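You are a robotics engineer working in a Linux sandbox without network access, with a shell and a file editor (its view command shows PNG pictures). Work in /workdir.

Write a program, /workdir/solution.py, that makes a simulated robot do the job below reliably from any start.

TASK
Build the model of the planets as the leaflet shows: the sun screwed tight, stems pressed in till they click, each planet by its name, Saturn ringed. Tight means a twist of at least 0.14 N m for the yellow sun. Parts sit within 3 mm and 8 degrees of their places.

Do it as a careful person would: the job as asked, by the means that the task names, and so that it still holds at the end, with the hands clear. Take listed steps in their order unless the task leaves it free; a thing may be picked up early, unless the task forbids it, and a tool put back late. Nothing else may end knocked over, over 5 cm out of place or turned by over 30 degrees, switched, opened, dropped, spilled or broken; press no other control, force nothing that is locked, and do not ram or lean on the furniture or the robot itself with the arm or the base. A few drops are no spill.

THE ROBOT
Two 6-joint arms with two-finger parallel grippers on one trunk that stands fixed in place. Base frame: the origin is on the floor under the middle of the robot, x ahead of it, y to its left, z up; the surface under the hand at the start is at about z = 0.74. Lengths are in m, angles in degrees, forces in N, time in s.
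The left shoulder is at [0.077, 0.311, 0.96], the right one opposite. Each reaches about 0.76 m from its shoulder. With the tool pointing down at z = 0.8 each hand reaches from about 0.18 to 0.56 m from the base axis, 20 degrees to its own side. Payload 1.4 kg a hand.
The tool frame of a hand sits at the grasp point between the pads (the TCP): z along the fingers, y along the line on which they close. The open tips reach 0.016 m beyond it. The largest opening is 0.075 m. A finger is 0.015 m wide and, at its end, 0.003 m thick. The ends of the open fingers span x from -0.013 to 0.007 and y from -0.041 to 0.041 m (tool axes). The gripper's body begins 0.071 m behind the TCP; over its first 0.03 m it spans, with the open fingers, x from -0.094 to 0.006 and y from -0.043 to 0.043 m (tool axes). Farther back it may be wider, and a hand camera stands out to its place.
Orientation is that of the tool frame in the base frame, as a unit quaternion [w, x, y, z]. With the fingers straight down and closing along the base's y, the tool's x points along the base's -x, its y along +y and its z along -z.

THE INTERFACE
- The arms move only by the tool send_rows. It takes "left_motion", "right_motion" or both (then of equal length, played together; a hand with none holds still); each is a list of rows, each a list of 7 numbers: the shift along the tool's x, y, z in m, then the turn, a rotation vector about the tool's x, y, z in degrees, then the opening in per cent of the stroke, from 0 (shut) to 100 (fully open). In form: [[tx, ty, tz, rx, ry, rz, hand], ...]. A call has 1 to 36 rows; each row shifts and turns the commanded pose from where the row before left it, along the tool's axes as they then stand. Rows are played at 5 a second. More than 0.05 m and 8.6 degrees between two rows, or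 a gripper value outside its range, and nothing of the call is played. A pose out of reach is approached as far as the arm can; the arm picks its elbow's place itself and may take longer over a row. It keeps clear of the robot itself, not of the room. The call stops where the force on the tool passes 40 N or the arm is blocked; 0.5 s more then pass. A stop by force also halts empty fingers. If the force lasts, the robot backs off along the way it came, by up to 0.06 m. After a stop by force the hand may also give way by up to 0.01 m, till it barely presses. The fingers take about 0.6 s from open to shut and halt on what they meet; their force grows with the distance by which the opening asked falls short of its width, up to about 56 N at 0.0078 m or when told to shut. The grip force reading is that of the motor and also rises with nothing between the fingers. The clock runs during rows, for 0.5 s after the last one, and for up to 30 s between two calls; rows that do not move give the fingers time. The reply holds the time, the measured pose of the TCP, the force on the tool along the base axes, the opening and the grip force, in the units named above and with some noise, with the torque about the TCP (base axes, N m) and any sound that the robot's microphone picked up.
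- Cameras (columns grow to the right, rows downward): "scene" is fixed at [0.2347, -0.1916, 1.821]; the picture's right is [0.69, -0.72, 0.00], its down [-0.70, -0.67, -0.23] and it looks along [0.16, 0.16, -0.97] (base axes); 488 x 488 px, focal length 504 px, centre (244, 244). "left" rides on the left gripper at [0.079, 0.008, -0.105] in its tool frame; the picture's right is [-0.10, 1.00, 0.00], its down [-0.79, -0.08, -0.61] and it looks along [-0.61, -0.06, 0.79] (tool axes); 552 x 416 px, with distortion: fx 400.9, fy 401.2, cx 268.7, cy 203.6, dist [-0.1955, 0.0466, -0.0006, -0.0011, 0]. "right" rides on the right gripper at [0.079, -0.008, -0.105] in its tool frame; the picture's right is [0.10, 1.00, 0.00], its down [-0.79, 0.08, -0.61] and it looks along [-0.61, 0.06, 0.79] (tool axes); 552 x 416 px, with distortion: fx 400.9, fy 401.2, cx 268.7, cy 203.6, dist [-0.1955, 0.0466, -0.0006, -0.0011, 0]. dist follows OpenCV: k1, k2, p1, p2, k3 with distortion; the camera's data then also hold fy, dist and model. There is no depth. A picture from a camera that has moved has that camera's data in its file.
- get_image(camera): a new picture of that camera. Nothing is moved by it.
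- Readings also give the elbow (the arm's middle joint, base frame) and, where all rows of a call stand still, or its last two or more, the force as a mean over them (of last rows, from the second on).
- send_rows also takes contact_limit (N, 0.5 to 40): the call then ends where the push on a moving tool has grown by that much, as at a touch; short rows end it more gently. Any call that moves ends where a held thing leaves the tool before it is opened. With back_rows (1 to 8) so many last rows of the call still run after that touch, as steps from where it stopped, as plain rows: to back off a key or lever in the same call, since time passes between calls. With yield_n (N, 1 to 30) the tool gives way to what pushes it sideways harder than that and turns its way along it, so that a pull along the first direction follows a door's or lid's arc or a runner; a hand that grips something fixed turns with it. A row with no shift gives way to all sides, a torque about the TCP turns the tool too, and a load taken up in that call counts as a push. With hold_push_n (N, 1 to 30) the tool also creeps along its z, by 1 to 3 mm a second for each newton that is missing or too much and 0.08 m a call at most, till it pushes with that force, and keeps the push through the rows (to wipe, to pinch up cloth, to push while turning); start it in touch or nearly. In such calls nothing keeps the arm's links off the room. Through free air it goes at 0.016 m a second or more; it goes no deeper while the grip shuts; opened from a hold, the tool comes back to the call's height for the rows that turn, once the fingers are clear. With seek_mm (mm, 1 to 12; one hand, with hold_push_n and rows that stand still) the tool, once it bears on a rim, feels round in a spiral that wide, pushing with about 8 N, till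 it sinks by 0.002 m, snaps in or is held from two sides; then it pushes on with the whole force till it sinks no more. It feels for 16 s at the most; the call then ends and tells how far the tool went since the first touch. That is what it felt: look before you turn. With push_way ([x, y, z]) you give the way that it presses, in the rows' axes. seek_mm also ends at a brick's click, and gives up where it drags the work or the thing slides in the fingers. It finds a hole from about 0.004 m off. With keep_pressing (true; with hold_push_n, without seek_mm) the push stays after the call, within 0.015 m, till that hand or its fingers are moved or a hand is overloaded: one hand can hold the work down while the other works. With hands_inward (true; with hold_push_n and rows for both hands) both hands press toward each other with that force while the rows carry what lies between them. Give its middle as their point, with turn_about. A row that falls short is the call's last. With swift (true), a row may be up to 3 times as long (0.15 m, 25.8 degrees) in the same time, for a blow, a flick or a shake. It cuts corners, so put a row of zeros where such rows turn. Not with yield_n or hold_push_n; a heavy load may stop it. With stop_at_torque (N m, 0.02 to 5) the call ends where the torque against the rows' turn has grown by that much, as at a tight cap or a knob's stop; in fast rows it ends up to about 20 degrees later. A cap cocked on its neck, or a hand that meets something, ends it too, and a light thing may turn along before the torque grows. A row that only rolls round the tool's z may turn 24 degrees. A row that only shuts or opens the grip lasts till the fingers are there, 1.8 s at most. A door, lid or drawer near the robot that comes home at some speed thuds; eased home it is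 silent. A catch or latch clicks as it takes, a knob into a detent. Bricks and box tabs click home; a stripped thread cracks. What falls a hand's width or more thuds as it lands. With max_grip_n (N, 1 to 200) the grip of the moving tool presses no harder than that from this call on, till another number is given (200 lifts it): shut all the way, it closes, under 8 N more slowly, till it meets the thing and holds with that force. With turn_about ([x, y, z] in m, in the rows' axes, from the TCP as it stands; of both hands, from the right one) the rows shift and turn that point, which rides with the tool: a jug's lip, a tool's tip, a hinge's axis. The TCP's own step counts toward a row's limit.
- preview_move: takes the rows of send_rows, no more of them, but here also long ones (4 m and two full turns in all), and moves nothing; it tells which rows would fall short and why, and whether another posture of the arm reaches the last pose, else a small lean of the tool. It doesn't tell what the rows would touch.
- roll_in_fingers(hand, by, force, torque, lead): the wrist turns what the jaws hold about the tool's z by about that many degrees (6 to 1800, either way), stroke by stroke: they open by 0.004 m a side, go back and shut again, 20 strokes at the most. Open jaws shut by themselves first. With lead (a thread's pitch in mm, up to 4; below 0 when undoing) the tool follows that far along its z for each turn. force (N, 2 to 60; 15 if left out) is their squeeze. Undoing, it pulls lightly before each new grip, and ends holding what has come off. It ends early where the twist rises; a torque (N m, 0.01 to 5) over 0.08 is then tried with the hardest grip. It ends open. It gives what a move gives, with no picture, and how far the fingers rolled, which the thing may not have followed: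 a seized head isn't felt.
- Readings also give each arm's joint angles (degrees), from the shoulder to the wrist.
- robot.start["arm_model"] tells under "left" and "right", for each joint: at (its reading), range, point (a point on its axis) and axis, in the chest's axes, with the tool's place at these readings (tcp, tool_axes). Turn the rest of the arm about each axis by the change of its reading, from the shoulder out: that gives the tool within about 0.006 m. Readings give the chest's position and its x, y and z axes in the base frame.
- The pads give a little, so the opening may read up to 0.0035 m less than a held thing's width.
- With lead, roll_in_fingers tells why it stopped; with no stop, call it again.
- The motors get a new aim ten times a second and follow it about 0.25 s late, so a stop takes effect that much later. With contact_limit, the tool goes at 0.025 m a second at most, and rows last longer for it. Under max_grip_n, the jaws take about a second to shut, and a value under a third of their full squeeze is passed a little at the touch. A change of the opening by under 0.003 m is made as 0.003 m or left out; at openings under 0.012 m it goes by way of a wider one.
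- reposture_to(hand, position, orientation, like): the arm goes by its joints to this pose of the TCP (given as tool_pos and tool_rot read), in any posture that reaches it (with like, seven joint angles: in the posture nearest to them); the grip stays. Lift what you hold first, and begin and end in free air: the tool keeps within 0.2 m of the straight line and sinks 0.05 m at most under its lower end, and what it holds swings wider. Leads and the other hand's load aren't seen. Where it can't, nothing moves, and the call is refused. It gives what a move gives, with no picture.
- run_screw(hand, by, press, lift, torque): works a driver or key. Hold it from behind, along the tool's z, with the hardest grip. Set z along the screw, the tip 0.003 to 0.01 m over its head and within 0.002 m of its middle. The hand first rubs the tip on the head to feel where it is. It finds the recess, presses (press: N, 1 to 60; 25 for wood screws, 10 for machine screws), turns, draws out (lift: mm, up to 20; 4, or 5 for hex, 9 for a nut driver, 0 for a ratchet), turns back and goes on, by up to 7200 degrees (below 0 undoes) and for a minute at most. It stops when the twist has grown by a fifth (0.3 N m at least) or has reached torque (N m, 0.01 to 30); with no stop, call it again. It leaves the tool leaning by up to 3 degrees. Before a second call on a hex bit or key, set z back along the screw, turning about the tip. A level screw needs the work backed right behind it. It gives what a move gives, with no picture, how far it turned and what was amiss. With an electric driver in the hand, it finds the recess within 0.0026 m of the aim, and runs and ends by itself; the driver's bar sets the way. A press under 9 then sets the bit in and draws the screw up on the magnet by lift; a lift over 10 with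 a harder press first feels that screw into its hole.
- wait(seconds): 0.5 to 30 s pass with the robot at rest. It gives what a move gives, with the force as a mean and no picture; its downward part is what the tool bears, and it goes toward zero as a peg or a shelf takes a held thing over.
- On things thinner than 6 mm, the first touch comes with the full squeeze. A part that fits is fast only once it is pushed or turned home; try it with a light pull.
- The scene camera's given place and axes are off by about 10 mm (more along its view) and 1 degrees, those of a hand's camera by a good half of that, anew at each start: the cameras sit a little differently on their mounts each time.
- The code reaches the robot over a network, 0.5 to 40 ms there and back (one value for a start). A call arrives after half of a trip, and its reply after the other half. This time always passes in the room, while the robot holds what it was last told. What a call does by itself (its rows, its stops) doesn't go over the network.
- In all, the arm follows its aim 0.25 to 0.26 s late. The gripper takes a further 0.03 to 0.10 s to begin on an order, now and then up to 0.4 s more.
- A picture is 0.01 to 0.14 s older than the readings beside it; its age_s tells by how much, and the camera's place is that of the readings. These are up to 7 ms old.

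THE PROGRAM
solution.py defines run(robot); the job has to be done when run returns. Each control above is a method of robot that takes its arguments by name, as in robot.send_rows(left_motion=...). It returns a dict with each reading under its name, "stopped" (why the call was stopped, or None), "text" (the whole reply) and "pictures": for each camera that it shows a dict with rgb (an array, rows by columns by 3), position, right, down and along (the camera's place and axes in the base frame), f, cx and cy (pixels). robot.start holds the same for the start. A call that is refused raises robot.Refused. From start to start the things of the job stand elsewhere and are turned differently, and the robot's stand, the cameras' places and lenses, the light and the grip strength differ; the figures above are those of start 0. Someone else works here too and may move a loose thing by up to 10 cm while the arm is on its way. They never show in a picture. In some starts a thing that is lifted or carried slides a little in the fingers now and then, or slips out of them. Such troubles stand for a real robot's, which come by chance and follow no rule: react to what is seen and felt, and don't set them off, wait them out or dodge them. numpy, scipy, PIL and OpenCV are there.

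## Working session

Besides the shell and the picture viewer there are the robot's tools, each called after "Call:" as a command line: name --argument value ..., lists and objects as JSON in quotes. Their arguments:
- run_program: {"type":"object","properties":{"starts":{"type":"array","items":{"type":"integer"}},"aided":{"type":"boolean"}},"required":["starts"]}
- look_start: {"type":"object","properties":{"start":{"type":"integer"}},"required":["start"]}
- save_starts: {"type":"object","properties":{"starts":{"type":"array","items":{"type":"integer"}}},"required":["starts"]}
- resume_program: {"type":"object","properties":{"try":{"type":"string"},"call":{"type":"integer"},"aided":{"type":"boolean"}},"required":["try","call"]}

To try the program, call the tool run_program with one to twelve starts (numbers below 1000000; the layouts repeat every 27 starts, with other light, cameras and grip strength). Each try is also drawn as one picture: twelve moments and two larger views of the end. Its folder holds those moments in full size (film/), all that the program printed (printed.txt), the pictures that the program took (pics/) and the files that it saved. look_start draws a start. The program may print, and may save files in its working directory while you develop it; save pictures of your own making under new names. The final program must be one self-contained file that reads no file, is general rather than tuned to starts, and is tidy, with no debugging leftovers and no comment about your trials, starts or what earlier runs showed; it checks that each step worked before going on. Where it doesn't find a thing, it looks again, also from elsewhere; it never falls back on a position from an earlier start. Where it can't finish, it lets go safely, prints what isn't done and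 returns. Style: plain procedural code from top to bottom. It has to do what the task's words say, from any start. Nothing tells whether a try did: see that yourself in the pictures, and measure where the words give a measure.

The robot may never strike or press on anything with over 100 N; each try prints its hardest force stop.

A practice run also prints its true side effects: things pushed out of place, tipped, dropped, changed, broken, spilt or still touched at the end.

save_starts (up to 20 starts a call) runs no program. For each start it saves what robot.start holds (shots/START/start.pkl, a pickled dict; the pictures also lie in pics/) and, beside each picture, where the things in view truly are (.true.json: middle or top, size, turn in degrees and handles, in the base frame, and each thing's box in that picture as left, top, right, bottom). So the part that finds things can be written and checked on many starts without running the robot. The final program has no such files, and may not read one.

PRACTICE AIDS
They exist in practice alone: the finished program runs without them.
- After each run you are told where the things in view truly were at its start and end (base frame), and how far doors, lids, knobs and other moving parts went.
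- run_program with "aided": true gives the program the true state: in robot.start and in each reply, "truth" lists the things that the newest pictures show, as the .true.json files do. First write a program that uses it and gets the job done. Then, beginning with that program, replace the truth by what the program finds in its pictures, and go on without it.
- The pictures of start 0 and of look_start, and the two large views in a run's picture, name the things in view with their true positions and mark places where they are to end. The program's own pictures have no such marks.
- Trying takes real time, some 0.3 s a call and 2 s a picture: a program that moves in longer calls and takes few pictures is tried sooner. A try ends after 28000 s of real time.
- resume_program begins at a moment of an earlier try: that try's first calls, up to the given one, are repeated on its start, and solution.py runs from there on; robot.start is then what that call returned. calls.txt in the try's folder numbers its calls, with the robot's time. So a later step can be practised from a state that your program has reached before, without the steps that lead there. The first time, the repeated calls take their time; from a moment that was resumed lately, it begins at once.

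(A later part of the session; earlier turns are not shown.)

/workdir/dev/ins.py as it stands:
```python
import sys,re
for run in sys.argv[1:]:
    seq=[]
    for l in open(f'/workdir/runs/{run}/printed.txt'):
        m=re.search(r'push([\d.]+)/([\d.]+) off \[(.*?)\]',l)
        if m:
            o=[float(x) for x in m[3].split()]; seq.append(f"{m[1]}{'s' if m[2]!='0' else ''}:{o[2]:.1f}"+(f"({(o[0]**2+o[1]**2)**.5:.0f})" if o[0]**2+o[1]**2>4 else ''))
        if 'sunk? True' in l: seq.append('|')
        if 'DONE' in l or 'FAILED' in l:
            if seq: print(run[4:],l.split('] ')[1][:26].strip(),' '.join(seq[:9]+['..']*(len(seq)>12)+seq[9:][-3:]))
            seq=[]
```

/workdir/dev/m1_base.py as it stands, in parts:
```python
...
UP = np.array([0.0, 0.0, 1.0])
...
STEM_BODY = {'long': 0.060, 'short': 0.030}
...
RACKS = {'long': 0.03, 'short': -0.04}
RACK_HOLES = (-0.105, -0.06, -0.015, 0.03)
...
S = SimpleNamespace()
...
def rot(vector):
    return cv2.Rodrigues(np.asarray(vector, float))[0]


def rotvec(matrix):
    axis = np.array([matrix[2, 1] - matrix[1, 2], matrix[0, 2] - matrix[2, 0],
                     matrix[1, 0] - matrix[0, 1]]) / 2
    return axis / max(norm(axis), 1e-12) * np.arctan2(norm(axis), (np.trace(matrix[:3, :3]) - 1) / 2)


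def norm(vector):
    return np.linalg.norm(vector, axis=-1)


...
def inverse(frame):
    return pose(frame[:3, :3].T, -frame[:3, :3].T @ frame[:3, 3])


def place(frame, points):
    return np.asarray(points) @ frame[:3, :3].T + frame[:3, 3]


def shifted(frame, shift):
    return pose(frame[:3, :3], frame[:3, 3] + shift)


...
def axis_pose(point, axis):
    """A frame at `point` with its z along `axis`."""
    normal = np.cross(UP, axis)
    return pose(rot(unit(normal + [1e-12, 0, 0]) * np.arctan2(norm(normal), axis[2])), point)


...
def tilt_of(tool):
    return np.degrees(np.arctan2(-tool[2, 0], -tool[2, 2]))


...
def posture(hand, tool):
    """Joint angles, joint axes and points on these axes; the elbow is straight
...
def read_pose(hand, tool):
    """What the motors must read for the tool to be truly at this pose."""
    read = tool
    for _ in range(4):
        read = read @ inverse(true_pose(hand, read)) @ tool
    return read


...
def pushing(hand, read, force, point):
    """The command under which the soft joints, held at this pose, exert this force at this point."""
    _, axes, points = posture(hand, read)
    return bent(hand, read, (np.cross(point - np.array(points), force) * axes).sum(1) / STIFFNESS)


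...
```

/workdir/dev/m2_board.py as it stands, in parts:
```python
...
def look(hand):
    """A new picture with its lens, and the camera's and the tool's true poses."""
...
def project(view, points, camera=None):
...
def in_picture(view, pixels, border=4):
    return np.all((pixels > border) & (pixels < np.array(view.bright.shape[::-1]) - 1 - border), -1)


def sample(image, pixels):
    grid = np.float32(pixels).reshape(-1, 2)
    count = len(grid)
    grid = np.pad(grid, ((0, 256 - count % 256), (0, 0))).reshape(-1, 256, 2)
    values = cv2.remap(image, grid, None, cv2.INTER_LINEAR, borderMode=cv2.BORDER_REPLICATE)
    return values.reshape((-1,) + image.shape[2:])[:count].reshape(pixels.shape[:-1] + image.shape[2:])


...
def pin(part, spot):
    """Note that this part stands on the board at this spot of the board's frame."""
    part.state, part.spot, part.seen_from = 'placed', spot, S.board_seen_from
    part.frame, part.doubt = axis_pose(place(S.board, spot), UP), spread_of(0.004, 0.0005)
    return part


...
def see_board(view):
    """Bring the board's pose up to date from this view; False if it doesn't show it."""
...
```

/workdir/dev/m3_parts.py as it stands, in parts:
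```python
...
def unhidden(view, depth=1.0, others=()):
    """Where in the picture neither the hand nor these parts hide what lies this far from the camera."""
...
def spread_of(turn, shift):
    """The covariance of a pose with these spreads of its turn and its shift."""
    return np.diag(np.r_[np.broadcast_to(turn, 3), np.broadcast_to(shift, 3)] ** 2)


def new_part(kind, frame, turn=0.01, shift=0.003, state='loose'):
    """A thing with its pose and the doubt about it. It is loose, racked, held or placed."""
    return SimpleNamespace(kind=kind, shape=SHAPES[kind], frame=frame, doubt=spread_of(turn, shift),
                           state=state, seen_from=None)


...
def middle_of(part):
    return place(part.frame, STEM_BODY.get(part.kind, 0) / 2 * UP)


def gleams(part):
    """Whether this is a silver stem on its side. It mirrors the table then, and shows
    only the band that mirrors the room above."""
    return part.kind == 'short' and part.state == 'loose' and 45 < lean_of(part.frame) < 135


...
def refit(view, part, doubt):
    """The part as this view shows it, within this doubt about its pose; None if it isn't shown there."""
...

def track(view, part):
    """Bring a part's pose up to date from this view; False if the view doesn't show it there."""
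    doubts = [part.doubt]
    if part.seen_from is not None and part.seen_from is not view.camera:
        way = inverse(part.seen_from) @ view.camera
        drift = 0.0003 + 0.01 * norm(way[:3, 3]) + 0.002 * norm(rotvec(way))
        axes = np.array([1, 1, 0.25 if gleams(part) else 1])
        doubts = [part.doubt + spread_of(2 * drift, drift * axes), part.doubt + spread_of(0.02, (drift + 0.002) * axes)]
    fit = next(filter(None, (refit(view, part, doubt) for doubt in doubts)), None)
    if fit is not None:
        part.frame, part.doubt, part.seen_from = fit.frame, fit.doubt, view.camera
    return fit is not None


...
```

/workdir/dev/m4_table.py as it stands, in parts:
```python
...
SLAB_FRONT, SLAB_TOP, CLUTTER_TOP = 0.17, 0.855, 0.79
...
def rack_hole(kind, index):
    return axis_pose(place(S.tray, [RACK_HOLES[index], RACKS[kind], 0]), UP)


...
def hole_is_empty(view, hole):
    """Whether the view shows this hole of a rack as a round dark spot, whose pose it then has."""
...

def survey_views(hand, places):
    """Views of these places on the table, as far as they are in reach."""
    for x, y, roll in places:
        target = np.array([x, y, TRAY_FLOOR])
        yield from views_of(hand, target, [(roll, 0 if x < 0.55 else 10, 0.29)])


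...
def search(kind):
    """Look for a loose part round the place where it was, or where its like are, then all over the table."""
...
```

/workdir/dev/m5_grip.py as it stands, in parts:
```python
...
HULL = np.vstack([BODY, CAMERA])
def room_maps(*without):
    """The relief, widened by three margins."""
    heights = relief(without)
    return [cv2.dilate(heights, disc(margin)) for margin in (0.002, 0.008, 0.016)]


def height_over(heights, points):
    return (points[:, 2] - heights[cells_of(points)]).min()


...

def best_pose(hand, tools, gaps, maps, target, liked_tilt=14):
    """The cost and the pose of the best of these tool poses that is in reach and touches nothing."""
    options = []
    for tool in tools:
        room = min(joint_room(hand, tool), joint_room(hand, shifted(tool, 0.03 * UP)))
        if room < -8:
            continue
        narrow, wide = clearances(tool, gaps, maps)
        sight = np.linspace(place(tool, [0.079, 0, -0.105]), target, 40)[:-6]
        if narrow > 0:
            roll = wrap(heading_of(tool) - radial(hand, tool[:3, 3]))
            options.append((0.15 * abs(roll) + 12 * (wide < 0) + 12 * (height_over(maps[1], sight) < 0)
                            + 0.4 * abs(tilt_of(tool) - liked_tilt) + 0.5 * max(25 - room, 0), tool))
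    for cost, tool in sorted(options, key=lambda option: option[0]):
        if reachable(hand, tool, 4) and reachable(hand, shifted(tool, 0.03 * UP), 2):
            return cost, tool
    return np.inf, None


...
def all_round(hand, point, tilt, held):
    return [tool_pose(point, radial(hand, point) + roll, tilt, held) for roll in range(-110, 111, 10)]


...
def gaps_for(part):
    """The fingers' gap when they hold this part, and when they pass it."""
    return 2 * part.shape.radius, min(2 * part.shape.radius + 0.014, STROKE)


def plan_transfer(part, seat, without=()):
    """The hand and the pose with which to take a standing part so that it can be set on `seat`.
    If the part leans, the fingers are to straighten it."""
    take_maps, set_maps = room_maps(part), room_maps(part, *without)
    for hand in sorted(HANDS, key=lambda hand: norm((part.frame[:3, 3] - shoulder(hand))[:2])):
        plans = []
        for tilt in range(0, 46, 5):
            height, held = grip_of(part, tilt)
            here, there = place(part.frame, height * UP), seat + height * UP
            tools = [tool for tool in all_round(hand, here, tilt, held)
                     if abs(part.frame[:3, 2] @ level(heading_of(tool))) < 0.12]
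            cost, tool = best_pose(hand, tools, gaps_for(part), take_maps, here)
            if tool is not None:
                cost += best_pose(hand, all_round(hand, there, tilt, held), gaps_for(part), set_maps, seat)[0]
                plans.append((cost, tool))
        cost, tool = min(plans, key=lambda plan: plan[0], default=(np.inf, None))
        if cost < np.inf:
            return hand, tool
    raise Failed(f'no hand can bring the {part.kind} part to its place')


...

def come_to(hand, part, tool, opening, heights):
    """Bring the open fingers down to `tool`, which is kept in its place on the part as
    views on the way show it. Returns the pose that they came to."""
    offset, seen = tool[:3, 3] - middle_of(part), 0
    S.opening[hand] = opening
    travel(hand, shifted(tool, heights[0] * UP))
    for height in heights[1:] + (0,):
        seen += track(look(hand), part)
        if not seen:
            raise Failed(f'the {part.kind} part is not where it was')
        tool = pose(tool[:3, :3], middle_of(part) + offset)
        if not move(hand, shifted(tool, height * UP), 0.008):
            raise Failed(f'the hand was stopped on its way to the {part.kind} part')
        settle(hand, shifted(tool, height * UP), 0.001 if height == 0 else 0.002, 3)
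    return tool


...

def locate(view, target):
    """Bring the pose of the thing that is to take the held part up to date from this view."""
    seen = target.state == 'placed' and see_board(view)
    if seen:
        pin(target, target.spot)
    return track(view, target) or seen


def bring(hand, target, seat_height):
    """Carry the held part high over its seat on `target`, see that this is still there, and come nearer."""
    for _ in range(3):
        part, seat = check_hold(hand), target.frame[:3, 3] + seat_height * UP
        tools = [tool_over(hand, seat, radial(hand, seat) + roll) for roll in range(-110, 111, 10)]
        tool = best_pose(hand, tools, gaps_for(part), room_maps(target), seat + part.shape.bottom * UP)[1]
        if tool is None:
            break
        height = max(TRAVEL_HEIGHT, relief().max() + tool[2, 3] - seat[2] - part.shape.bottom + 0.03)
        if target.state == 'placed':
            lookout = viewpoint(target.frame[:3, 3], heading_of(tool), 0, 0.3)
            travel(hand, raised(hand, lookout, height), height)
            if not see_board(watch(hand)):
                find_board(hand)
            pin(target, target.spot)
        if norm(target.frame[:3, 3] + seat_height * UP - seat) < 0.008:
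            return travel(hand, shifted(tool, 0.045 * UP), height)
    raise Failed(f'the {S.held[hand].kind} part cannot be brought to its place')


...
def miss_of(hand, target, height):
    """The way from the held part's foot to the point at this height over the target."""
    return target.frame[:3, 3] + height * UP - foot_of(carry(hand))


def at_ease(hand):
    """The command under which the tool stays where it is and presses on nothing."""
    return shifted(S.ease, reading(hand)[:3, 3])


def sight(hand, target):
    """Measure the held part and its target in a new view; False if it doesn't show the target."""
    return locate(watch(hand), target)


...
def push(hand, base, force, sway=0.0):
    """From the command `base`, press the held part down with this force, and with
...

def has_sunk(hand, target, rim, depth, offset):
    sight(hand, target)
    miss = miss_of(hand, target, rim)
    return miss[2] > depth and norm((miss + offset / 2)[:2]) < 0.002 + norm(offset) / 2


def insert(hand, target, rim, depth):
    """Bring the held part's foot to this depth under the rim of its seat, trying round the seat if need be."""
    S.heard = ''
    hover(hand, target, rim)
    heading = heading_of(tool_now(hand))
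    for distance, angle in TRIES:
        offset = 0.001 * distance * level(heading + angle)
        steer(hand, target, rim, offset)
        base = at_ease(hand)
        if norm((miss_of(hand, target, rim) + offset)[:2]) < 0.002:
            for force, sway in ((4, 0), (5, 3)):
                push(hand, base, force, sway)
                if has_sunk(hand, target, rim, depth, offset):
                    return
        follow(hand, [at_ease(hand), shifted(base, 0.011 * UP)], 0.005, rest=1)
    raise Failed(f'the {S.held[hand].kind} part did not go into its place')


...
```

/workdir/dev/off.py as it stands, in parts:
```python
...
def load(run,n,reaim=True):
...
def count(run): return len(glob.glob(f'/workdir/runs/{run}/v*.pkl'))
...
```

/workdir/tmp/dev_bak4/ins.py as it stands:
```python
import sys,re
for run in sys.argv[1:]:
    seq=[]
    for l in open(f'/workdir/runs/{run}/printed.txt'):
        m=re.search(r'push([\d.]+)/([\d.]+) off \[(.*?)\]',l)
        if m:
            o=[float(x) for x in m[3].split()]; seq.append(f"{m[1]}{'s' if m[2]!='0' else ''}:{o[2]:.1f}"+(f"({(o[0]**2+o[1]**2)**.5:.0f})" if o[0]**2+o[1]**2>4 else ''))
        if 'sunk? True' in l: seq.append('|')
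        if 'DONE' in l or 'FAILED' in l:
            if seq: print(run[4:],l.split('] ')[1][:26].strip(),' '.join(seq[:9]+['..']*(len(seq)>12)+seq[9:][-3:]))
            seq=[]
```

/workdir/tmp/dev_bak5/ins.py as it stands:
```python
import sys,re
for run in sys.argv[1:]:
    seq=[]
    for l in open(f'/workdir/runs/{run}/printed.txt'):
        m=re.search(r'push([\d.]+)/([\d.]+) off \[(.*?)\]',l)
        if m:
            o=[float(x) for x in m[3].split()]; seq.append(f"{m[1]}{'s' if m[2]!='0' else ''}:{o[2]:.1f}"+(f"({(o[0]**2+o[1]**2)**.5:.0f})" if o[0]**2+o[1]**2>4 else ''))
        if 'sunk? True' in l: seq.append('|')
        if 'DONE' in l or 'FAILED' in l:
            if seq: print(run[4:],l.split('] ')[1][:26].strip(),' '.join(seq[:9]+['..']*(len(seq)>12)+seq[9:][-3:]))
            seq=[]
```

View /workdir/tmp/a.png

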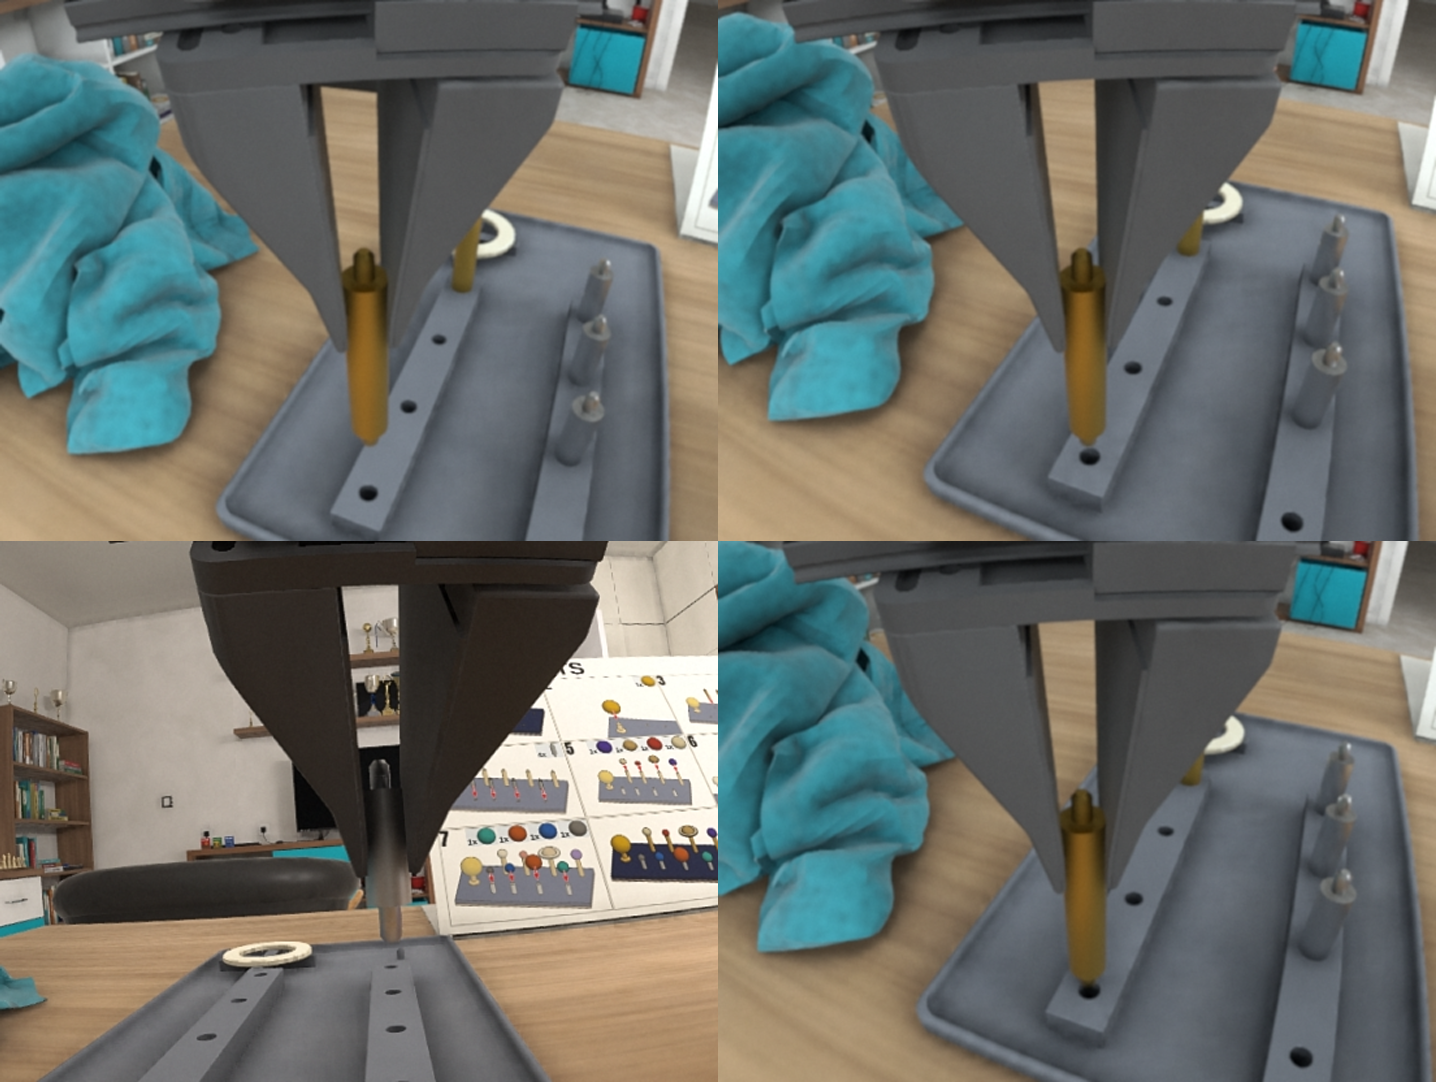

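```bash
cd /workdir/dev; python3 - <<'EOF'
def sub(f, a, b):
    s=open(f).read()
    assert s.count(a)==1, (f,a,s.count(a))
    open(f,'w').write(s.replace(a,b))
sub('m4_table.py','''def survey_views(hand, places):''','''def see_racks(view, hole):
    """Bring the pose of this hole of a rack up to date from the dark spots of all empty ones;
    False if too few of them are seen."""
    here = hole.frame[:3, 3]
    seats = np.array([rack_hole(kind, index)[:3, 3] for kind in RACKS for index in range(len(RACK_HOLES))])
    seats -= seats[norm(seats - here).argmin()]
    dark = view.bright < 0.6 * cv2.medianBlur(np.uint8(view.bright), 35)
    _, _, boxes, spots = cv2.connectedComponentsWithStats(np.uint8(dark))
    widths = 0.007 * view.focal[0] / norm(here + seats - view.camera[:3, 3])
    pixels = project(view, here + seats)
    clear = in_picture(view, pixels, 12) & (sample(cv2.erode(unhidden(view, 1.0, S.parts), np.ones((9, 15))), pixels) > 0)
    alike = clear[:, None] & (np.abs(np.log(boxes[:, 2] / widths[:, None])) < 0.4) & (boxes[:, 3] < 1.3 * boxes[:, 2])

    def moved(x):
        return project(view, here + x[3:] + seats @ rot(x[:3]).T)

    x = np.zeros(6)
    for reach in (16, 8, 3):
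        distances = np.where(alike, norm(moved(x)[:, None] - spots), np.inf)
        found = distances.min(1) < reach
        if found.sum() < 3:
            return False
        x, _, covariance = solve(lambda x: (moved(x) - spots[distances.argmin(1)])[found].ravel() / 0.6,
                                 x, np.repeat([0.01, 0.003], 3), reach)
    hole.frame, hole.doubt, hole.seen_from = shifted(hole.frame, x[3:]), covariance, view.camera
    return True


def survey_views(hand, places):''')
EOF
cat > /tmp/t.py <<'EOF'
exec(open('/workdir/dev/off.py').read())
import re
for run,ns in [('040_start41',range(201,215)),('040_start47',range(350,366)),('040_start60',range(159,170)),('038_start3',range(281,292)),('039_start3',range(287,295))]:
    txt=open(f'/workdir/runs/{run}/printed.txt').read()
    hole=None
    for n in ns:
        d=pickle.load(open(f'/workdir/runs/{run}/v{n:03d}.pkl','rb')); vars(S).update(d['extra']); S.board=d['board']
        v=load(run,n,False)
        m=re.search(rf'v{n} rack hole\S* (\w+) q(\S+) s\S+ at\[([^\]]*)\]',txt); at=np.array(m.group(3).split(),float)/1e3
        if hole is None: hole=new_part('rack hole',axis_pose(at,UP))
        _solve=solve; R=[]
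        def solve(*a,**k):
            r=_solve(*a,**k); R.append(r[1]); return r
        ok=see_racks(v,hole); solve=_solve
        print(run,n,f'tilt{tilt_of(v.tool):.0f}',ok,(hole.frame[:3,3]*1e3).round(1),'sd',(np.sqrt(np.diag(hole.doubt)[3:])*1e3).round(1),'old',m.group(1),at*1e3,R and (len(R[-1])//2,round(float(np.abs(R[-1]).max()*.6),1)))
EOF
python3 /tmp/t.py
```

```text
040_start41 201 tilt15 True [422.  505.6 757.4] sd [1.  0.5 1.6] old ok [423.2 506.3 755.4] (3, 0.2)
040_start41 202 tilt15 True [421.5 505.8 759.3] sd [1.  0.5 1.6] old ok [423.5 506.8 755.9] (3, 0.1)
040_start41 203 tilt15 False [421.5 505.8 759.3] sd [1.  0.5 1.6] old ok [423.6 506.8 756.5] []
040_start41 204 tilt15 False [421.5 505.8 759.3] sd [1.  0.5 1.6] old FAIL [423.6 506.8 756.5] []
040_start41 205 tilt15 False [421.5 505.8 759.3] sd [1.  0.5 1.6] old FAIL [423.6 506.8 756.5] []
040_start41 206 tilt15 False [421.5 505.8 759.3] sd [1.  0.5 1.6] old FAIL [423.6 506.8 756.5] []
040_start41 207 tilt15 False [421.5 505.8 759.3] sd [1.  0.5 1.6] old FAIL [423.6 506.8 756.5] []
040_start41 208 tilt15 False [421.5 505.8 759.3] sd [1.  0.5 1.6] old FAIL [423.6 506.8 756.5] []
040_start41 209 tilt15 False [421.5 505.8 759.3] sd [1.  0.5 1.6] old ok [423.3 506.2 755.8] []
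040_start41 210 tilt15 False [421.5 505.8 759.3] sd [1.  0.5 1.6] old ok [423.  506.7 755.6] []
040_start41 211 tilt15 False [421.5 505.8 759.3] sd [1.  0.5 1.6] old ok [422.6 506.5 755.5] []
040_start41 212 tilt12 False [421.5 505.8 759.3] sd [1.  0.5 1.6] old FAIL [422.6 506.5 755.5] []
040_start41 213 tilt14 False [421.5 505.8 759.3] sd [1.  0.5 1.6] old FAIL [422.6 506.5 755.5] []
040_start41 214 tilt15 False [421.5 505.8 759.3] sd [1.  0.5 1.6] old FAIL [422.6 506.5 755.5] []
040_start47 350 tilt54 True [437.4 323.7 760.9] sd [0.9 0.4 0.5] old FAIL [434.7 322.1 758.7] (4, 0.4)
040_start47 351 tilt54 True [436.6 324.  761.1] sd [0.6 0.2 0.3] old ok [435.6 324.  761.6] (4, 0.4)
040_start47 352 tilt54 False [436.6 324.  761.1] sd [0.6 0.2 0.3] old ok [434.6 324.  762.3] []
040_start47 353 tilt54 False [436.6 324.  761.1] sd [0.6 0.2 0.3] old ok [435.7 324.1 761.7] []
040_start47 354 tilt54 False [436.6 324.  761.1] sd [0.6 0.2 0.3] old FAIL [435.7 324.1 761.7] []
040_start47 355 tilt54 False [436.6 324.  761.1] sd [0.6 0.2 0.3] old FAIL [435.7 324.1 761.7] []
040_start47 356 tilt54 False [436.6 324.  761.1] sd [0.6 0.2 0.3] old ok [436.2 323.5 761.8] []
040_start47 357 tilt54 False [436.6 324.  761.1] sd [0.6 0.2 0.3] old ok [435.7 323.2 761.6] []
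040_start47 358 tilt54 False [436.6 324.  761.1] sd [0.6 0.2 0.3] old ok [435.2 322.7 762.1] []
040_start47 359 tilt53 False [436.6 324.  761.1] sd [0.6 0.2 0.3] old FAIL [435.2 322.7 762.1] []
040_start47 360 tilt53 False [436.6 324.  761.1] sd [0.6 0.2 0.3] old ok [434.9 322.6 760.7] []
040_start47 361 tilt54 False [436.6 324.  761.1] sd [0.6 0.2 0.3] old ok [437.7 323.4 761.4] []
040_start47 362 tilt54 True [435.7 323.7 761.8] sd [0.8 0.2 0.3] old ok [437.9 324.1 761.2] (3, 0.2)
040_start47 363 tilt54 False [435.7 323.7 761.8] sd [0.8 0.2 0.3] old ok [438.1 323.2 760.6] []
040_start47 364 tilt54 False [435.7 323.7 761.8] sd [0.8 0.2 0.3] old ok [437.5 322.8 761.1] []
040_start47 365 tilt54 False [435.7 323.7 761.8] sd [0.8 0.2 0.3] old ok [438.1 323.6 761.3] []
040_start60 159 tilt15 True [432.4 277.7 758.3] sd [0.6 0.2 0.8] old ok [433.6 277.4 756.8] (5, 0.2)
040_start60 160 tilt15 True [432.3 278.3 758.5] sd [0.6 0.2 0.8] old ok [433.7 278.  756.7] (5, 0.2)
040_start60 161 tilt15 True [432.1 277.2 758.3] sd [0.5 0.2 0.7] old ok [433.4 277.  756.9] (5, 0.2)
040_start60 162 tilt15 True [432.1 277.3 759.2] sd [1.2 0.6 1.5] old ok [433.4 277.2 757.3] (4, 0.1)
040_start60 163 tilt15 True [431.9 276.5 759.4] sd [1.2 0.7 1.5] old FAIL [433.4 277.2 757.3] (4, 0.2)
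040_start60 164 tilt14 True [431.5 276.4 759.4] sd [1.3 0.7 1.5] old FAIL [433.4 277.2 757.3] (4, 0.1)
040_start60 165 tilt15 True [431.9 276.8 759.5] sd [1.3 0.7 1.5] old FAIL [433.4 277.2 757.3] (4, 0.1)
040_start60 166 tilt15 True [432.  276.7 759.1] sd [1.3 0.7 1.5] old FAIL [433.4 277.2 757.3] (4, 0.2)
040_start60 167 tilt15 True [431.8 276.6 759.2] sd [1.3 0.7 1.5] old FAIL [433.4 277.2 757.3] (4, 0.2)
040_start60 168 tilt15 True [432.  276.3 758.7] sd [1.3 0.7 1.5] old FAIL [433.4 277.2 757.3] (4, 0.2)
040_start60 169 tilt15 True [431.7 276.5 758.4] sd [1.2 0.7 1.5] old FAIL [433.4 277.2 757.3] (4, 0.1)
038_start3 281 tilt54 True [444.1 323.5 758.4] sd [0.9 0.4 0.5] old FAIL [441.3 323.4 759.5] (4, 0.5)
038_start3 282 tilt54 False [444.1 323.5 758.4] sd [0.9 0.4 0.5] old FAIL [442.6 323.7 757. ] []
038_start3 283 tilt54 True [441.9 321.9 757.9] sd [0.5 1.1 0.5] old ok [441.7 322.5 758.3] (4, 0.4)
038_start3 284 tilt54 True [441.6 322.7 758.1] sd [0.5 1.1 0.5] old ok [441.8 322.1 757.9] (3, 0.1)
038_start3 285 tilt54 True [441.3 324.3 758.2] sd [0.2 0.3 0.2] old ok [442.6 321.5 757.3] (4, 0.2)
038_start3 286 tilt54 True [441.7 322.7 757.8] sd [0.2 0.3 0.2] old ok [442.4 321.6 757.5] (4, 0.1)
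038_start3 287 tilt54 False [441.7 322.7 757.8] sd [0.2 0.3 0.2] old ok [442.5 321.9 757.9] []
038_start3 288 tilt54 True [441.3 323.2 758. ] sd [0.9 1.1 0.5] old ok [442.2 321.7 757.6] (3, 0.2)
038_start3 289 tilt53 True [441.9 323.2 757.8] sd [0.4 0.4 0.3] old FAIL [442.2 321.7 757.6] (3, 0.2)
038_start3 290 tilt54 True [441.1 323.3 758.2] sd [0.5 1.1 0.4] old ok [442.  321.5 757.6] (3, 0.6)
038_start3 291 tilt53 True [441.  323.9 758.2] sd [0.2 0.2 0.2] old ok [442.1 321.5 757.5] (4, 0.6)
039_start3 287 tilt54 True [444.2 323.3 758.1] sd [0.9 0.4 0.6] old FAIL [441.8 323.3 759. ] (4, 0.8)
039_start3 288 tilt54 True [443.1 324.4 758.2] sd [0.6 0.2 0.3] old ok [441.9 324.5 758.7] (5, 0.5)
039_start3 289 tilt54 True [442.9 323.5 758.5] sd [0.8 0.2 0.3] old ok [441.4 324.1 759. ] (3, 0.2)
039_start3 290 tilt54 False [442.9 323.5 758.5] sd [0.8 0.2 0.3] old ok [441.9 323.6 758.5] []
039_start3 291 tilt54 False [442.9 323.5 758.5] sd [0.8 0.2 0.3] old ok [442.  323.6 758.1] []
039_start3 292 tilt53 False [442.9 323.5 758.5] sd [0.8 0.2 0.3] old FAIL [442.  323.6 758.1] []
039_start3 293 tilt53 False [442.9 323.5 758.5] sd [0.8 0.2 0.3] old FAIL [442.  323.6 758.1] []
039_start3 294 tilt54 False [442.9 323.5 758.5] sd [0.8 0.2 0.3] old FAIL [442.  323.6 758.1] []
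```

```bash
cd /workdir/dev; python3 - <<'EOF'
def sub(f, a, b):
    s=open(f).read()
    assert s.count(a)==1, (f,a,s.count(a))
    open(f,'w').write(s.replace(a,b))
sub('m3_parts.py','''def track(view, part):
    """Bring a part's pose up to date from this view; False if the view doesn't show it there."""
    doubts = [part.doubt]
    if part.seen_from is not None and part.seen_from is not view.camera:
        way = inverse(part.seen_from) @ view.camera
        drift = 0.0003 + 0.01 * norm(way[:3, 3]) + 0.002 * norm(rotvec(way))
        axes = np.array([1, 1, 0.25 if gleams(part) else 1])
        doubts = [part.doubt + spread_of(2 * drift, drift * axes), part.doubt + spread_of(0.02, (drift + 0.002) * axes)]
    fit = next(filter(None, (refit(view, part, doubt) for doubt in doubts)), None)
''','''def doubts_about(view, part):
    """The likely doubt about a part's pose in this view, and a wider one: the arm's errors
    change with its posture."""
    if part.seen_from is None or part.seen_from is view.camera:
        return [part.doubt]
    way = inverse(part.seen_from) @ view.camera
    drift = 0.0003 + 0.01 * norm(way[:3, 3]) + 0.002 * norm(rotvec(way))
    axes = np.array([1, 1, 0.25 if gleams(part) else 1])
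    return [part.doubt + spread_of(2 * drift, drift * axes), part.doubt + spread_of(0.02, (drift + 0.002) * axes)]


def track(view, part):
    """Bring a part's pose up to date from this view; False if the view doesn't show it there."""
    fit = next(filter(None, (refit(view, part, doubt) for doubt in doubts_about(view, part))), None)
''')
s=open('m4_table.py').read()
i=s.index('    pixels = project(view, here + seats)\n'); j=s.index('def survey_views')
s=s[:i]+'''    ends = project(view, here + seats)[:, None] + widths[:, None, None] * np.array([[-0.3, 0], [0.3, 0]])
    clear = (in_picture(view, ends, 8) & (sample(unhidden(view, 1.0, S.parts), ends) > 0)).all(1)
    alike = clear[:, None] & (np.abs(np.log(boxes[:, 2] / widths[:, None])) < 0.4) & (boxes[:, 3] < 1.3 * boxes[:, 2])
    root = np.linalg.cholesky(doubts_about(view, hole)[0][3:, 3:] + 0.0005 ** 2 * np.eye(3))

    def moved(x):
        return project(view, here + root @ x[3:] + seats @ rot(0.01 * x[:3]).T)

    x = np.zeros(6)
    for reach in (18, 8, 3):
        distances = np.where(alike, norm(moved(x)[:, None] - spots), np.inf)
        found = distances.min(1) < reach
        if found.sum() < 2:
            return False
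        x, _, covariance = solve(lambda x: (moved(x) - spots[distances.argmin(1)])[found].ravel() / 0.6,
                                 x, np.ones(6), reach)
    hole.frame, hole.seen_from = shifted(hole.frame, root @ x[3:]), view.camera
    hole.doubt[3:, 3:] = root @ covariance[3:, 3:] @ root.T
    return True


'''+s[j:]
open('m4_table.py','w').write(s)
EOF
python3 /tmp/t.py | cut -c5-130
```

```text
start41 201 tilt15 True [422.  505.6 757.5] sd [1.  0.5 1.6] old ok [423.2 506.3 755.4] (3, 0.2)
start41 202 tilt15 True [421.7 505.9 758.8] sd [0.8 0.4 1.3] old ok [423.5 506.8 755.9] (3, 0.3)
start41 203 tilt15 True [421.5 505.8 759.3] sd [0.4 0.2 0.6] old ok [423.6 506.8 756.5] (4, 0.2)
start41 204 tilt15 True [421.3 505.7 759.6] sd [0.4 0.2 0.6] old FAIL [423.6 506.8 756.5] (2, 0.2)
start41 205 tilt15 False [421.3 505.7 759.6] sd [0.4 0.2 0.6] old FAIL [423.6 506.8 756.5] []
start41 206 tilt15 False [421.3 505.7 759.6] sd [0.4 0.2 0.6] old FAIL [423.6 506.8 756.5] []
start41 207 tilt15 True [421.  504.8 759.9] sd [0.5 0.2 0.6] old FAIL [423.6 506.8 756.5] (2, 0.3)
start41 208 tilt15 True [420.3 505.3 759.5] sd [0.4 0.2 0.6] old FAIL [423.6 506.8 756.5] (3, 0.2)
start41 209 tilt15 True [420.5 505.2 759.6] sd [0.4 0.2 0.6] old ok [423.3 506.2 755.8] (2, 0.2)
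start41 210 tilt15 True [420.1 505.5 759.6] sd [0.4 0.2 0.6] old ok [423.  506.7 755.6] (2, 0.2)
start41 211 tilt15 True [419.7 505.4 759.3] sd [0.4 0.2 0.6] old ok [422.6 506.5 755.5] (2, 0.2)
start41 212 tilt12 False [419.7 505.4 759.3] sd [0.4 0.2 0.6] old FAIL [422.6 506.5 755.5] []
start41 213 tilt14 True [416.4 501.1 757.7] sd [0.4 0.2 0.6] old FAIL [422.6 506.5 755.5] (4, 2.9)
start41 214 tilt15 True [415.5 500.9 757.6] sd [0.5 0.3 0.7] old FAIL [422.6 506.5 755.5] (3, 1.0)
start47 350 tilt54 True [437.4 323.7 760.9] sd [0.9 0.4 0.5] old FAIL [434.7 322.1 758.7] (4, 0.4)
start47 351 tilt54 True [436.7 324.  761. ] sd [0.5 0.2 0.3] old ok [435.6 324.  761.6] (4, 0.4)
start47 352 tilt54 True [436.4 323.7 761.7] sd [0.6 0.2 0.3] old ok [434.6 324.  762.3] (2, 0.2)
start47 353 tilt54 True [436.1 323.6 761.6] sd [0.6 0.2 0.3] old ok [435.7 324.1 761.7] (2, 0.1)
start47 354 tilt54 False [436.1 323.6 761.6] sd [0.6 0.2 0.3] old FAIL [435.7 324.1 761.7] []
start47 355 tilt54 False [436.1 323.6 761.6] sd [0.6 0.2 0.3] old FAIL [435.7 324.1 761.7] []
start47 356 tilt54 False [436.1 323.6 761.6] sd [0.6 0.2 0.3] old ok [436.2 323.5 761.8] []
start47 357 tilt54 True [435.9 322.6 761.5] sd [0.6 0.2 0.3] old ok [435.7 323.2 761.6] (2, 0.3)
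start47 358 tilt54 False [435.9 322.6 761.5] sd [0.6 0.2 0.3] old ok [435.2 322.7 762.1] []
start47 359 tilt53 False [435.9 322.6 761.5] sd [0.6 0.2 0.3] old FAIL [435.2 322.7 762.1] []
start47 360 tilt53 False [435.9 322.6 761.5] sd [0.6 0.2 0.3] old ok [434.9 322.6 760.7] []
start47 361 tilt54 True [436.5 323.2 761.8] sd [0.6 0.2 0.3] old ok [437.7 323.4 761.4] (2, 0.3)
start47 362 tilt54 True [436.  323.7 761.8] sd [0.6 0.2 0.3] old ok [437.9 324.1 761.2] (3, 0.3)
start47 363 tilt54 True [435.5 322.2 761.4] sd [0.6 0.2 0.2] old ok [438.1 323.2 760.6] (3, 0.5)
start47 364 tilt54 False [435.5 322.2 761.4] sd [0.6 0.2 0.2] old ok [437.5 322.8 761.1] []
start47 365 tilt54 True [435.9 323.2 761.9] sd [0.6 0.2 0.3] old ok [438.1 323.6 761.3] (2, 0.3)
start60 159 tilt15 True [432.4 277.7 758.3] sd [0.6 0.2 0.8] old ok [433.6 277.4 756.8] (5, 0.2)
start60 160 tilt15 True [432.3 278.2 758.5] sd [0.5 0.2 0.6] old ok [433.7 278.  756.7] (5, 0.2)
start60 161 tilt15 True [432.2 277.2 758.3] sd [0.4 0.2 0.6] old ok [433.4 277.  756.9] (5, 0.3)
start60 162 tilt15 True [432.3 277.4 758.7] sd [0.6 0.3 0.7] old ok [433.4 277.2 757.3] (4, 0.2)
start60 163 tilt15 True [432.4 276.8 758.8] sd [0.7 0.4 0.8] old FAIL [433.4 277.2 757.3] (4, 0.2)
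start60 164 tilt14 True [432.1 276.7 758.8] sd [0.7 0.4 0.8] old FAIL [433.4 277.2 757.3] (4, 0.1)
start60 165 tilt15 True [432.2 276.9 759. ] sd [0.7 0.4 0.9] old FAIL [433.4 277.2 757.3] (4, 0.1)
start60 166 tilt15 True [432.1 276.8 759. ] sd [0.8 0.4 0.9] old FAIL [433.4 277.2 757.3] (4, 0.2)
start60 167 tilt15 True [432.1 276.7 759. ] sd [0.8 0.4 0.9] old FAIL [433.4 277.2 757.3] (4, 0.2)
start60 168 tilt15 True [432.  276.4 758.7] sd [0.8 0.4 0.9] old FAIL [433.4 277.2 757.3] (4, 0.2)
start60 169 tilt15 True [431.8 276.5 758.5] sd [0.8 0.4 0.9] old FAIL [433.4 277.2 757.3] (4, 0.1)
start3 281 tilt54 True [444.1 323.5 758.4] sd [0.9 0.4 0.5] old FAIL [441.3 323.4 759.5] (4, 0.5)
start3 282 tilt54 True [441.5 323.3 757.6] sd [1.1 1.7 1. ] old FAIL [442.6 323.7 757. ] (3, 0.1)
start3 283 tilt54 True [441.8 322.2 758. ] sd [0.4 1.  0.5] old ok [441.7 322.5 758.3] (4, 0.4)
start3 284 tilt54 True [441.6 322.5 758. ] sd [0.4 0.8 0.4] old ok [441.8 322.1 757.9] (3, 0.1)
start3 285 tilt54 True [441.4 324.2 758.2] sd [0.2 0.3 0.2] old ok [442.6 321.5 757.3] (4, 0.3)
start3 286 tilt54 True [441.2 323.9 758.1] sd [0.3 0.6 0.2] old ok [442.4 321.6 757.5] (3, 0.4)
start3 287 tilt54 True [441.3 323.8 758.4] sd [0.5 0.6 0.4] old ok [442.5 321.9 757.9] (3, 0.2)
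start3 288 tilt54 True [441.  323.6 758.2] sd [0.5 0.6 0.4] old ok [442.2 321.7 757.6] (3, 0.1)
start3 289 tilt53 True [441.7 323.4 757.9] sd [0.4 0.3 0.3] old FAIL [442.2 321.7 757.6] (3, 0.4)
start3 290 tilt54 True [441.1 323.2 758.2] sd [0.3 0.6 0.2] old ok [442.  321.5 757.6] (3, 0.6)
start3 291 tilt53 True [441.  323.8 758.2] sd [0.2 0.2 0.2] old ok [442.1 321.5 757.5] (4, 0.5)
start3 287 tilt54 True [444.2 323.3 758.1] sd [0.9 0.4 0.6] old FAIL [441.8 323.3 759. ] (4, 0.8)
start3 288 tilt54 True [443.3 324.3 758.2] sd [0.5 0.2 0.2] old ok [441.9 324.5 758.7] (6, 0.4)
start3 289 tilt54 True [443.2 323.6 758.5] sd [0.6 0.2 0.3] old ok [441.4 324.1 759. ] (3, 0.2)
start3 290 tilt54 True [442.5 323.1 758.3] sd [0.6 0.2 0.2] old ok [441.9 323.6 758.5] (2, 0.3)
start3 291 tilt54 False [442.5 323.1 758.3] sd [0.6 0.2 0.2] old ok [442.  323.6 758.1] []
start3 292 tilt53 False [442.5 323.1 758.3] sd [0.6 0.2 0.2] old FAIL [442.  323.6 758.1] []
start3 293 tilt53 False [442.5 323.1 758.3] sd [0.6 0.2 0.2] old FAIL [442.  323.6 758.1] []
start3 294 tilt54 False [442.5 323.1 758.3] sd [0.6 0.2 0.2] old FAIL [442.  323.6 758.1] []
```

```bash
cd /workdir/dev; python3 - <<'EOF'
def sub(f, a, b):
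    s=open(f).read()
    assert s.count(a)==1, (f,a,s.count(a))
    open(f,'w').write(s.replace(a,b))
f='m5_grip.py'
sub(f,'''def best_pose(hand, tools, gaps, maps, target, liked_tilt=14):
    """The cost and the pose of the best of these tool poses that is in reach and touches nothing."""
''','''def guarded(hand, tool, force, point):
    """Whether the robot, which keeps its commands clear of its trunk, would cut this push short."""
    hull = place(pushing(hand, read_pose(hand, tool), -force * UP, point), HULL)
    return np.any((hull[:, 0] < 0.16) & (hull[:, 2] < SLAB_TOP))


def best_pose(hand, tools, gaps, maps, target, liked_tilt=14, force=0):
    """The cost and the pose of the best of these tool poses that is in reach, touches nothing
    and can press on the target with this force."""
''')
sub(f,'''            options.append((0.15 * abs(roll) + 12 * (wide < 0) + 12 * (height_over(maps[1], sight) < 0)
''','''            options.append((0.15 * abs(roll) + 12 * (wide < 0) + 12 * (height_over(maps[1], sight) < 0)
                            + 40 * (force and target[0] < 0.36 and guarded(hand, tool, force, target))
''')
sub(f,'''def plan_transfer(part, seat, without=()):''','''def seating_force(part):
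    return 26 if part.kind in STEM_BODY else 10


def plan_transfer(part, seat, without=()):''')
sub(f,'''                cost += best_pose(hand, all_round(hand, there, tilt, held), gaps_for(part), set_maps, seat)[0]
''','''                cost += best_pose(hand, all_round(hand, there, tilt, held), gaps_for(part), set_maps, seat,
                                  force=seating_force(part))[0]
''')
sub(f,'''        tool = best_pose(hand, tools, gaps_for(part), room_maps(target), seat + part.shape.bottom * UP)[1]
''','''        tool = best_pose(hand, tools, gaps_for(part), room_maps(target), seat + part.shape.bottom * UP,
                         force=seating_force(part))[1]
''')
# locate moves up
sub(f,'''def locate(view, target):
    """Bring the pose of the thing that is to take the held part up to date from this view."""
    seen = target.state == 'placed' and see_board(view)
    if seen:
        pin(target, target.spot)
    return track(view, target) or seen


''','')
sub(f,'''def come_to(hand, part, tool, opening, heights):''','''def locate(view, part):
    """Bring the pose of a part or a hole up to date from this view, by way of what it stands on."""
    if part.kind == 'rack hole':
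        return see_racks(view, part) or hole_is_empty(view, part)
    seen = part.state == 'placed' and see_board(view)
    if seen:
        pin(part, part.spot)
    return track(view, part) or seen


def come_to(hand, part, tool, opening, heights):''')
sub(f,'''    offset, seen = tool[:3, 3] - middle_of(part), 0
''','''    planned, offset, seen = middle_of(part), tool[:3, 3] - middle_of(part), 0
''')
sub(f,'''        seen += track(look(hand), part)
        if not seen:
''','''        seen += locate(look(hand), part)
        if not seen or norm(middle_of(part) - planned) > 0.014:
''')
sub(f,'''def has_sunk(hand, target, rim, depth, offset):
    sight(hand, target)
    miss = miss_of(hand, target, rim)
    return miss[2] > depth and norm((miss + offset / 2)[:2]) < 0.002 + norm(offset) / 2
''','''def has_sunk(hand, target, rim, depth, offset):
    """Follow the held part as it gives way, and tell whether it has sunk this deep into its seat."""
    if 0.003 < miss_of(hand, target, rim)[2] < depth + 0.001:
        push(hand, at_ease(hand), 4)
    sight(hand, target)
    miss = miss_of(hand, target, rim)
    return miss[2] > depth and norm((miss + offset / 2)[:2]) < max(0.6 * depth, 0.002) + norm(offset) / 2
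''')
sub(f,'''            for force, sway in ((4, 0), (5, 3)):
                push(hand, base, force, sway)
                if has_sunk(hand, target, rim, depth, offset):
''','''            for force, sway, share in ((4, 0, 1), (5, 3, 0.7)):
                push(hand, base, force, sway)
                if has_sunk(hand, target, rim, share * depth, offset):
''')
EOF
python3 ins.py 038_start3 039_start3 040_start41 040_start47 040_start59 040_start60 2>&1 | cut -c1-150 | head -90
```

```text
start3 FAILED the sun part did no 4:0.7 5s:-1.0(4) 4:0.8 5s:-1.0(3) 4:-1.1(2) 5s:-1.0(4) 4:0.7 5s:-1.1(2) 4:0.9(3) .. 5s:-0.9(13) 4:1.0(4) 5s:-3.3(17)
start3 DONE screw_sun 760 s, wall 4:-3.5 | 5:-3.9
start3 DONE set_stem_Venus 62 s, 4:-2.0 5s:-7.8 | 4:-9.9 5:-10.0 8:-10.1 11:-10.3 14:-10.5 17:-11.4
start3 DONE set_stem_Mars 52 s, w 4:-2.2(3) 5s:-9.5 | 4:-11.2 5:-11.3 8:-11.6 11:-12.5
start3 DONE set_stem_Saturn 44 s, 4:-9.9 | 4:-9.9 5:-9.7 8:-10.1 11:-10.7 14:-12.1
start3 DONE set_stem_Neptune 48 s 4:-7.9 | 4:-9.9 5:-10.6 8:-11.3 11:-11.6 14:-12.0(2) 17:-13.3
start3 DONE set_stem_Mercury 49 s 4:-0.7(3) 5s:-7.2 | 4:-10.0 5:-10.2 8:-10.4 11:-10.5 14:-11.6
start3 DONE set_stem_Earth 45 s, 4:-5.9 | 4:-8.8 5:-8.7 8:-9.0 11:-9.6 14:-9.7 17:-10.8
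start3 DONE set_stem_Jupiter 44 s 4:-6.6 | 4:-9.6 5:-9.9 8:-10.1 11:-10.6 14:-11.9
start3 FAILED the short part did 4:-0.7 5s:-7.1(3) 4:-0.8 5s:-7.2(3) 4:-0.1 5s:-0.2(3) 4:-4.9(3) | 5:-7.7(3) 5s:-8.4(3) 5s:-6.7(3) 7s:-7.1(3)
start3 DONE set_stem_Uranus 190 s 4:-3.5(2) | 5:-8.7(5) 5s:-10.3(5) 4:-9.3 | 4:-9.9 5:-10.0 8:-10.5 11:-11.0 14:-11.2 17:-12.6
start3 DONE set_planet_Venus 44 s 4:-7.6 | 8:-8.7
start3 DONE set_planet_Mars 42 s, 4:-6.3 | 8:-10.2
start3 DONE set_planet_Saturn 175 4:-8.9 | 8:-10.4
start3 DONE set_planet_Neptune 40 4:-7.2 | 8:-10.1(2)
start3 DONE set_ring 52 s, wall 1 2.5:-1.4(2)
start3 DONE set_planet_Mercury 50 4:-7.2 | 8:-7.6
start3 DONE set_planet_Earth 131 4:0.0 5s:-0.0 4:-0.9 5s:-1.1(6) 4:-0.8(2) 5s:-6.5(3) 4:-0.7(3) 5s:-12.0(16) 4:-3.3(4) 5s:-7.1(3) | 8:-8.7(3)
start3 DONE set_planet_Jupiter 11 4:-5.7 | 8:-8.8
start3 DONE set_planet_Uranus 43 4:-7.6 | 8:-9.6
start41 FAILED the sun part is not 4:-4.5 | 5:-4.7
start41 DONE set_stem_Venus 193 s, 4:-2.4 5s:-7.2 | 4:-11.1 5:-11.6 8:-12.1 11:-12.5 14:-13.7
start41 DONE set_stem_Mars 48 s, w 4:-4.5 | 4:-10.8 5:-11.8 8:-12.7 11:-13.1(3) 14:-14.5
start41 FAILED the stem for Saturn 4:-3.6 | 4:-3.5(2) 5:-3.7(2) 8:-4.4(3) 11:-4.9(3) 14:-5.1(3) 17:-5.6(4) 20:-6.3(4) 23:-7.3(6) 26:-9.0(8)
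start41 FAILED the long part did n 4:-9.4(2) 5s:-9.5(2) 4:0.9 5s:-8.5(11) 4:-5.2(5) 5s:-14.3(14) 4:-9.4(11) 5s:-14.6(13) 4:-7.7(15) .. 5s:-16.3(10) 4:
start41 DONE set_stem_Saturn 485 s 4:-3.4 5s:-9.1 | 4:-10.8 5:-11.1 8:-11.6 11:-12.5 14:-14.1(3)
start47 DONE screw_sun 378 s, wall 4:-5.3 | 5:-4.6
start47 DONE set_stem_Venus 492 s, 4:-8.3 | 4:-9.5 5:-9.7 8:-10.3 11:-10.8 14:-12.0
start47 DONE set_stem_Mars 46 s, w 4:-8.4 | 4:-10.9 5:-11.2 8:-12.1 11:-12.6 14:-13.0 17:-14.3
start47 DONE set_stem_Saturn 51 s, 4:-8.6 | 4:-10.9 5:-11.0 8:-11.8 11:-12.6 14:-13.0 17:-14.5
start47 DONE set_stem_Neptune 47 s 4:-9.5 | 4:-9.2 5:-9.5 8:-10.2 11:-11.2 14:-12.6(2)
start47 DONE set_stem_Mercury 44 s 4:-10.1 | 4:-10.7 5:-10.9 8:-11.4 11:-11.9 14:-12.5 17:-13.8
start47 DONE set_stem_Earth 49 s, 4:-8.8 | 4:-9.9 5:-10.1 8:-10.6 11:-11.3 14:-12.7
start47 DONE set_stem_Jupiter 51 s 4:-9.6 | 4:-10.0 5:-10.2 8:-11.4 11:-11.9 14:-12.5 17:-14.2
start47 FAILED the short part did 4:-1.7(2) 5s:-1.9 4:-2.1(2) 5s:-2.2 4:-0.6(3) 5s:-1.0(4) 4:-1.9(2) 5s:-10.5(11) 4:1.0 .. 5s:0.8(6) 4:-1.5(6) 5s:-9.3
start47 DONE set_stem_Uranus 1165 4:-1.9 5s:-0.6 4:-5.2 | 5:-10.1 4:-9.1(3) | 4:-9.1 5:-9.8 8:-10.3 11:-11.2 14:-12.9(2)
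start47 DONE set_planet_Venus 48 s 4:-7.6 | 8:-9.1
start47 DONE set_planet_Mars 53 s, 4:-8.7 | 8:-9.4
start47 DONE set_planet_Saturn 45 4:-8.3 | 8:-9.7
start47 FAILED Neptune is not in i 4:-3.2 5s:-7.4 | 8:-9.7
start59 DONE screw_sun 338 s, wall 4:-2.3 5s:-4.5(2) | 5:-5.0
start59 DONE set_stem_Venus 41 s, 4:-6.1 | 4:-10.1 5:-10.7 8:-11.4 11:-11.7 14:-12.9
start59 DONE set_stem_Mars 72 s, w 4:-2.0(2) 5s:-1.9(12) 4:-2.1(3) 5s:-7.5(3) | 4:-9.9 5:-10.8 8:-11.4 11:-11.8 14:-12.4(3) 17:-13.6
start59 DONE set_stem_Saturn 44 s, 4:-10.3(3) | 4:-9.9 5:-10.2 8:-11.1 11:-12.1(2)
start59 DONE set_stem_Neptune 78 s 4:-3.1 5s:-2.4(16) 4:-2.8(3) 5s:-9.9 | 4:-11.8 5:-12.3 8:-13.0 11:-13.8 14:-14.5 17:-16.1
start59 DONE set_stem_Mercury 69 s 4:-1.6(3) 5s:-1.6(9) 4:-2.5 5s:-5.4 | 4:-8.6 5:-9.7 8:-10.0 11:-10.3 14:-10.6 17:-11.7
start59 DONE set_stem_Earth 55 s, 4:-2.7 5s:-6.1 | 4:-9.1 5:-9.3 8:-9.6 11:-9.9 14:-11.3
start59 DONE set_stem_Jupiter 47 s 4:-6.3 | 4:-10.2 5:-10.7 8:-11.0 11:-11.5 14:-12.8
start60 DONE screw_sun 336 s, wall 4:-3.9 | 5:-4.1
start60 DONE set_stem_Venus 151 s, 4:-5.2 | 4:-9.4 5:-9.9 8:-10.1 11:-10.5 14:-11.5
start60 DONE set_stem_Mars 45 s, w 4:-8.8 | 4:-9.7 5:-9.9 8:-10.2 11:-10.7 14:-12.2
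start60 DONE set_stem_Saturn 48 s, 4:-10.2 | 4:-10.5 5:-10.7 8:-11.2 11:-11.7 14:-12.5 17:-13.5
start60 DONE set_stem_Neptune 48 s 4:-10.4 | 4:-10.1 5:-10.3 8:-11.1 11:-11.7 14:-13.3
start60 FAILED the stem for Mercur 4:-4.8 | 4:-8.3 5:-8.8 8:-9.3 11:-9.3 14:-9.3 17:-9.3 20:-9.3 .. 26:-9.3 29:-9.3 32:-9.3
start60 DONE set_stem_Mercury 252 4:-7.4(3) 5s:-8.2 | 5:-8.4 5s:-8.5 5s:-8.8 7s:-9.1 4:-5.8 | .. 5:-9.4 8:-9.8 11:-10.8
start60 DONE set_stem_Earth 45 s, 4:-7.6 | 4:-8.6 5:-8.8 8:-9.0 11:-9.3 14:-9.8 17:-10.8(2)
start60 DONE set_stem_Jupiter 42 s 4:-8.0 | 4:-9.0 5:-9.4 8:-9.9 11:-10.3 14:-10.7 17:-12.1
start60 DONE set_stem_Uranus 50 s, 4:-9.5 | 4:-9.9 5:-10.1 8:-10.8 11:-11.3 14:-12.2 17:-13.4
start60 DONE set_planet_Venus 45 s 4:-8.2 | 8:-8.6
start60 DONE set_planet_Mars 54 s, 4:-3.8 5s:-9.0 | 8:-10.8
start60 DONE set_planet_Saturn 51 4:-8.8 | 8:-9.9
start60 DONE set_planet_Neptune 48 4:-9.1 | 8:-10.6
start60 DONE set_ring 48 s, wall 1 2.5:-1.0(2)
start60 DONE set_planet_Mercury 48 4:-8.1 | 8:-9.1
start60 DONE set_planet_Earth 48 s 4:-7.6 | 8:-9.8
```

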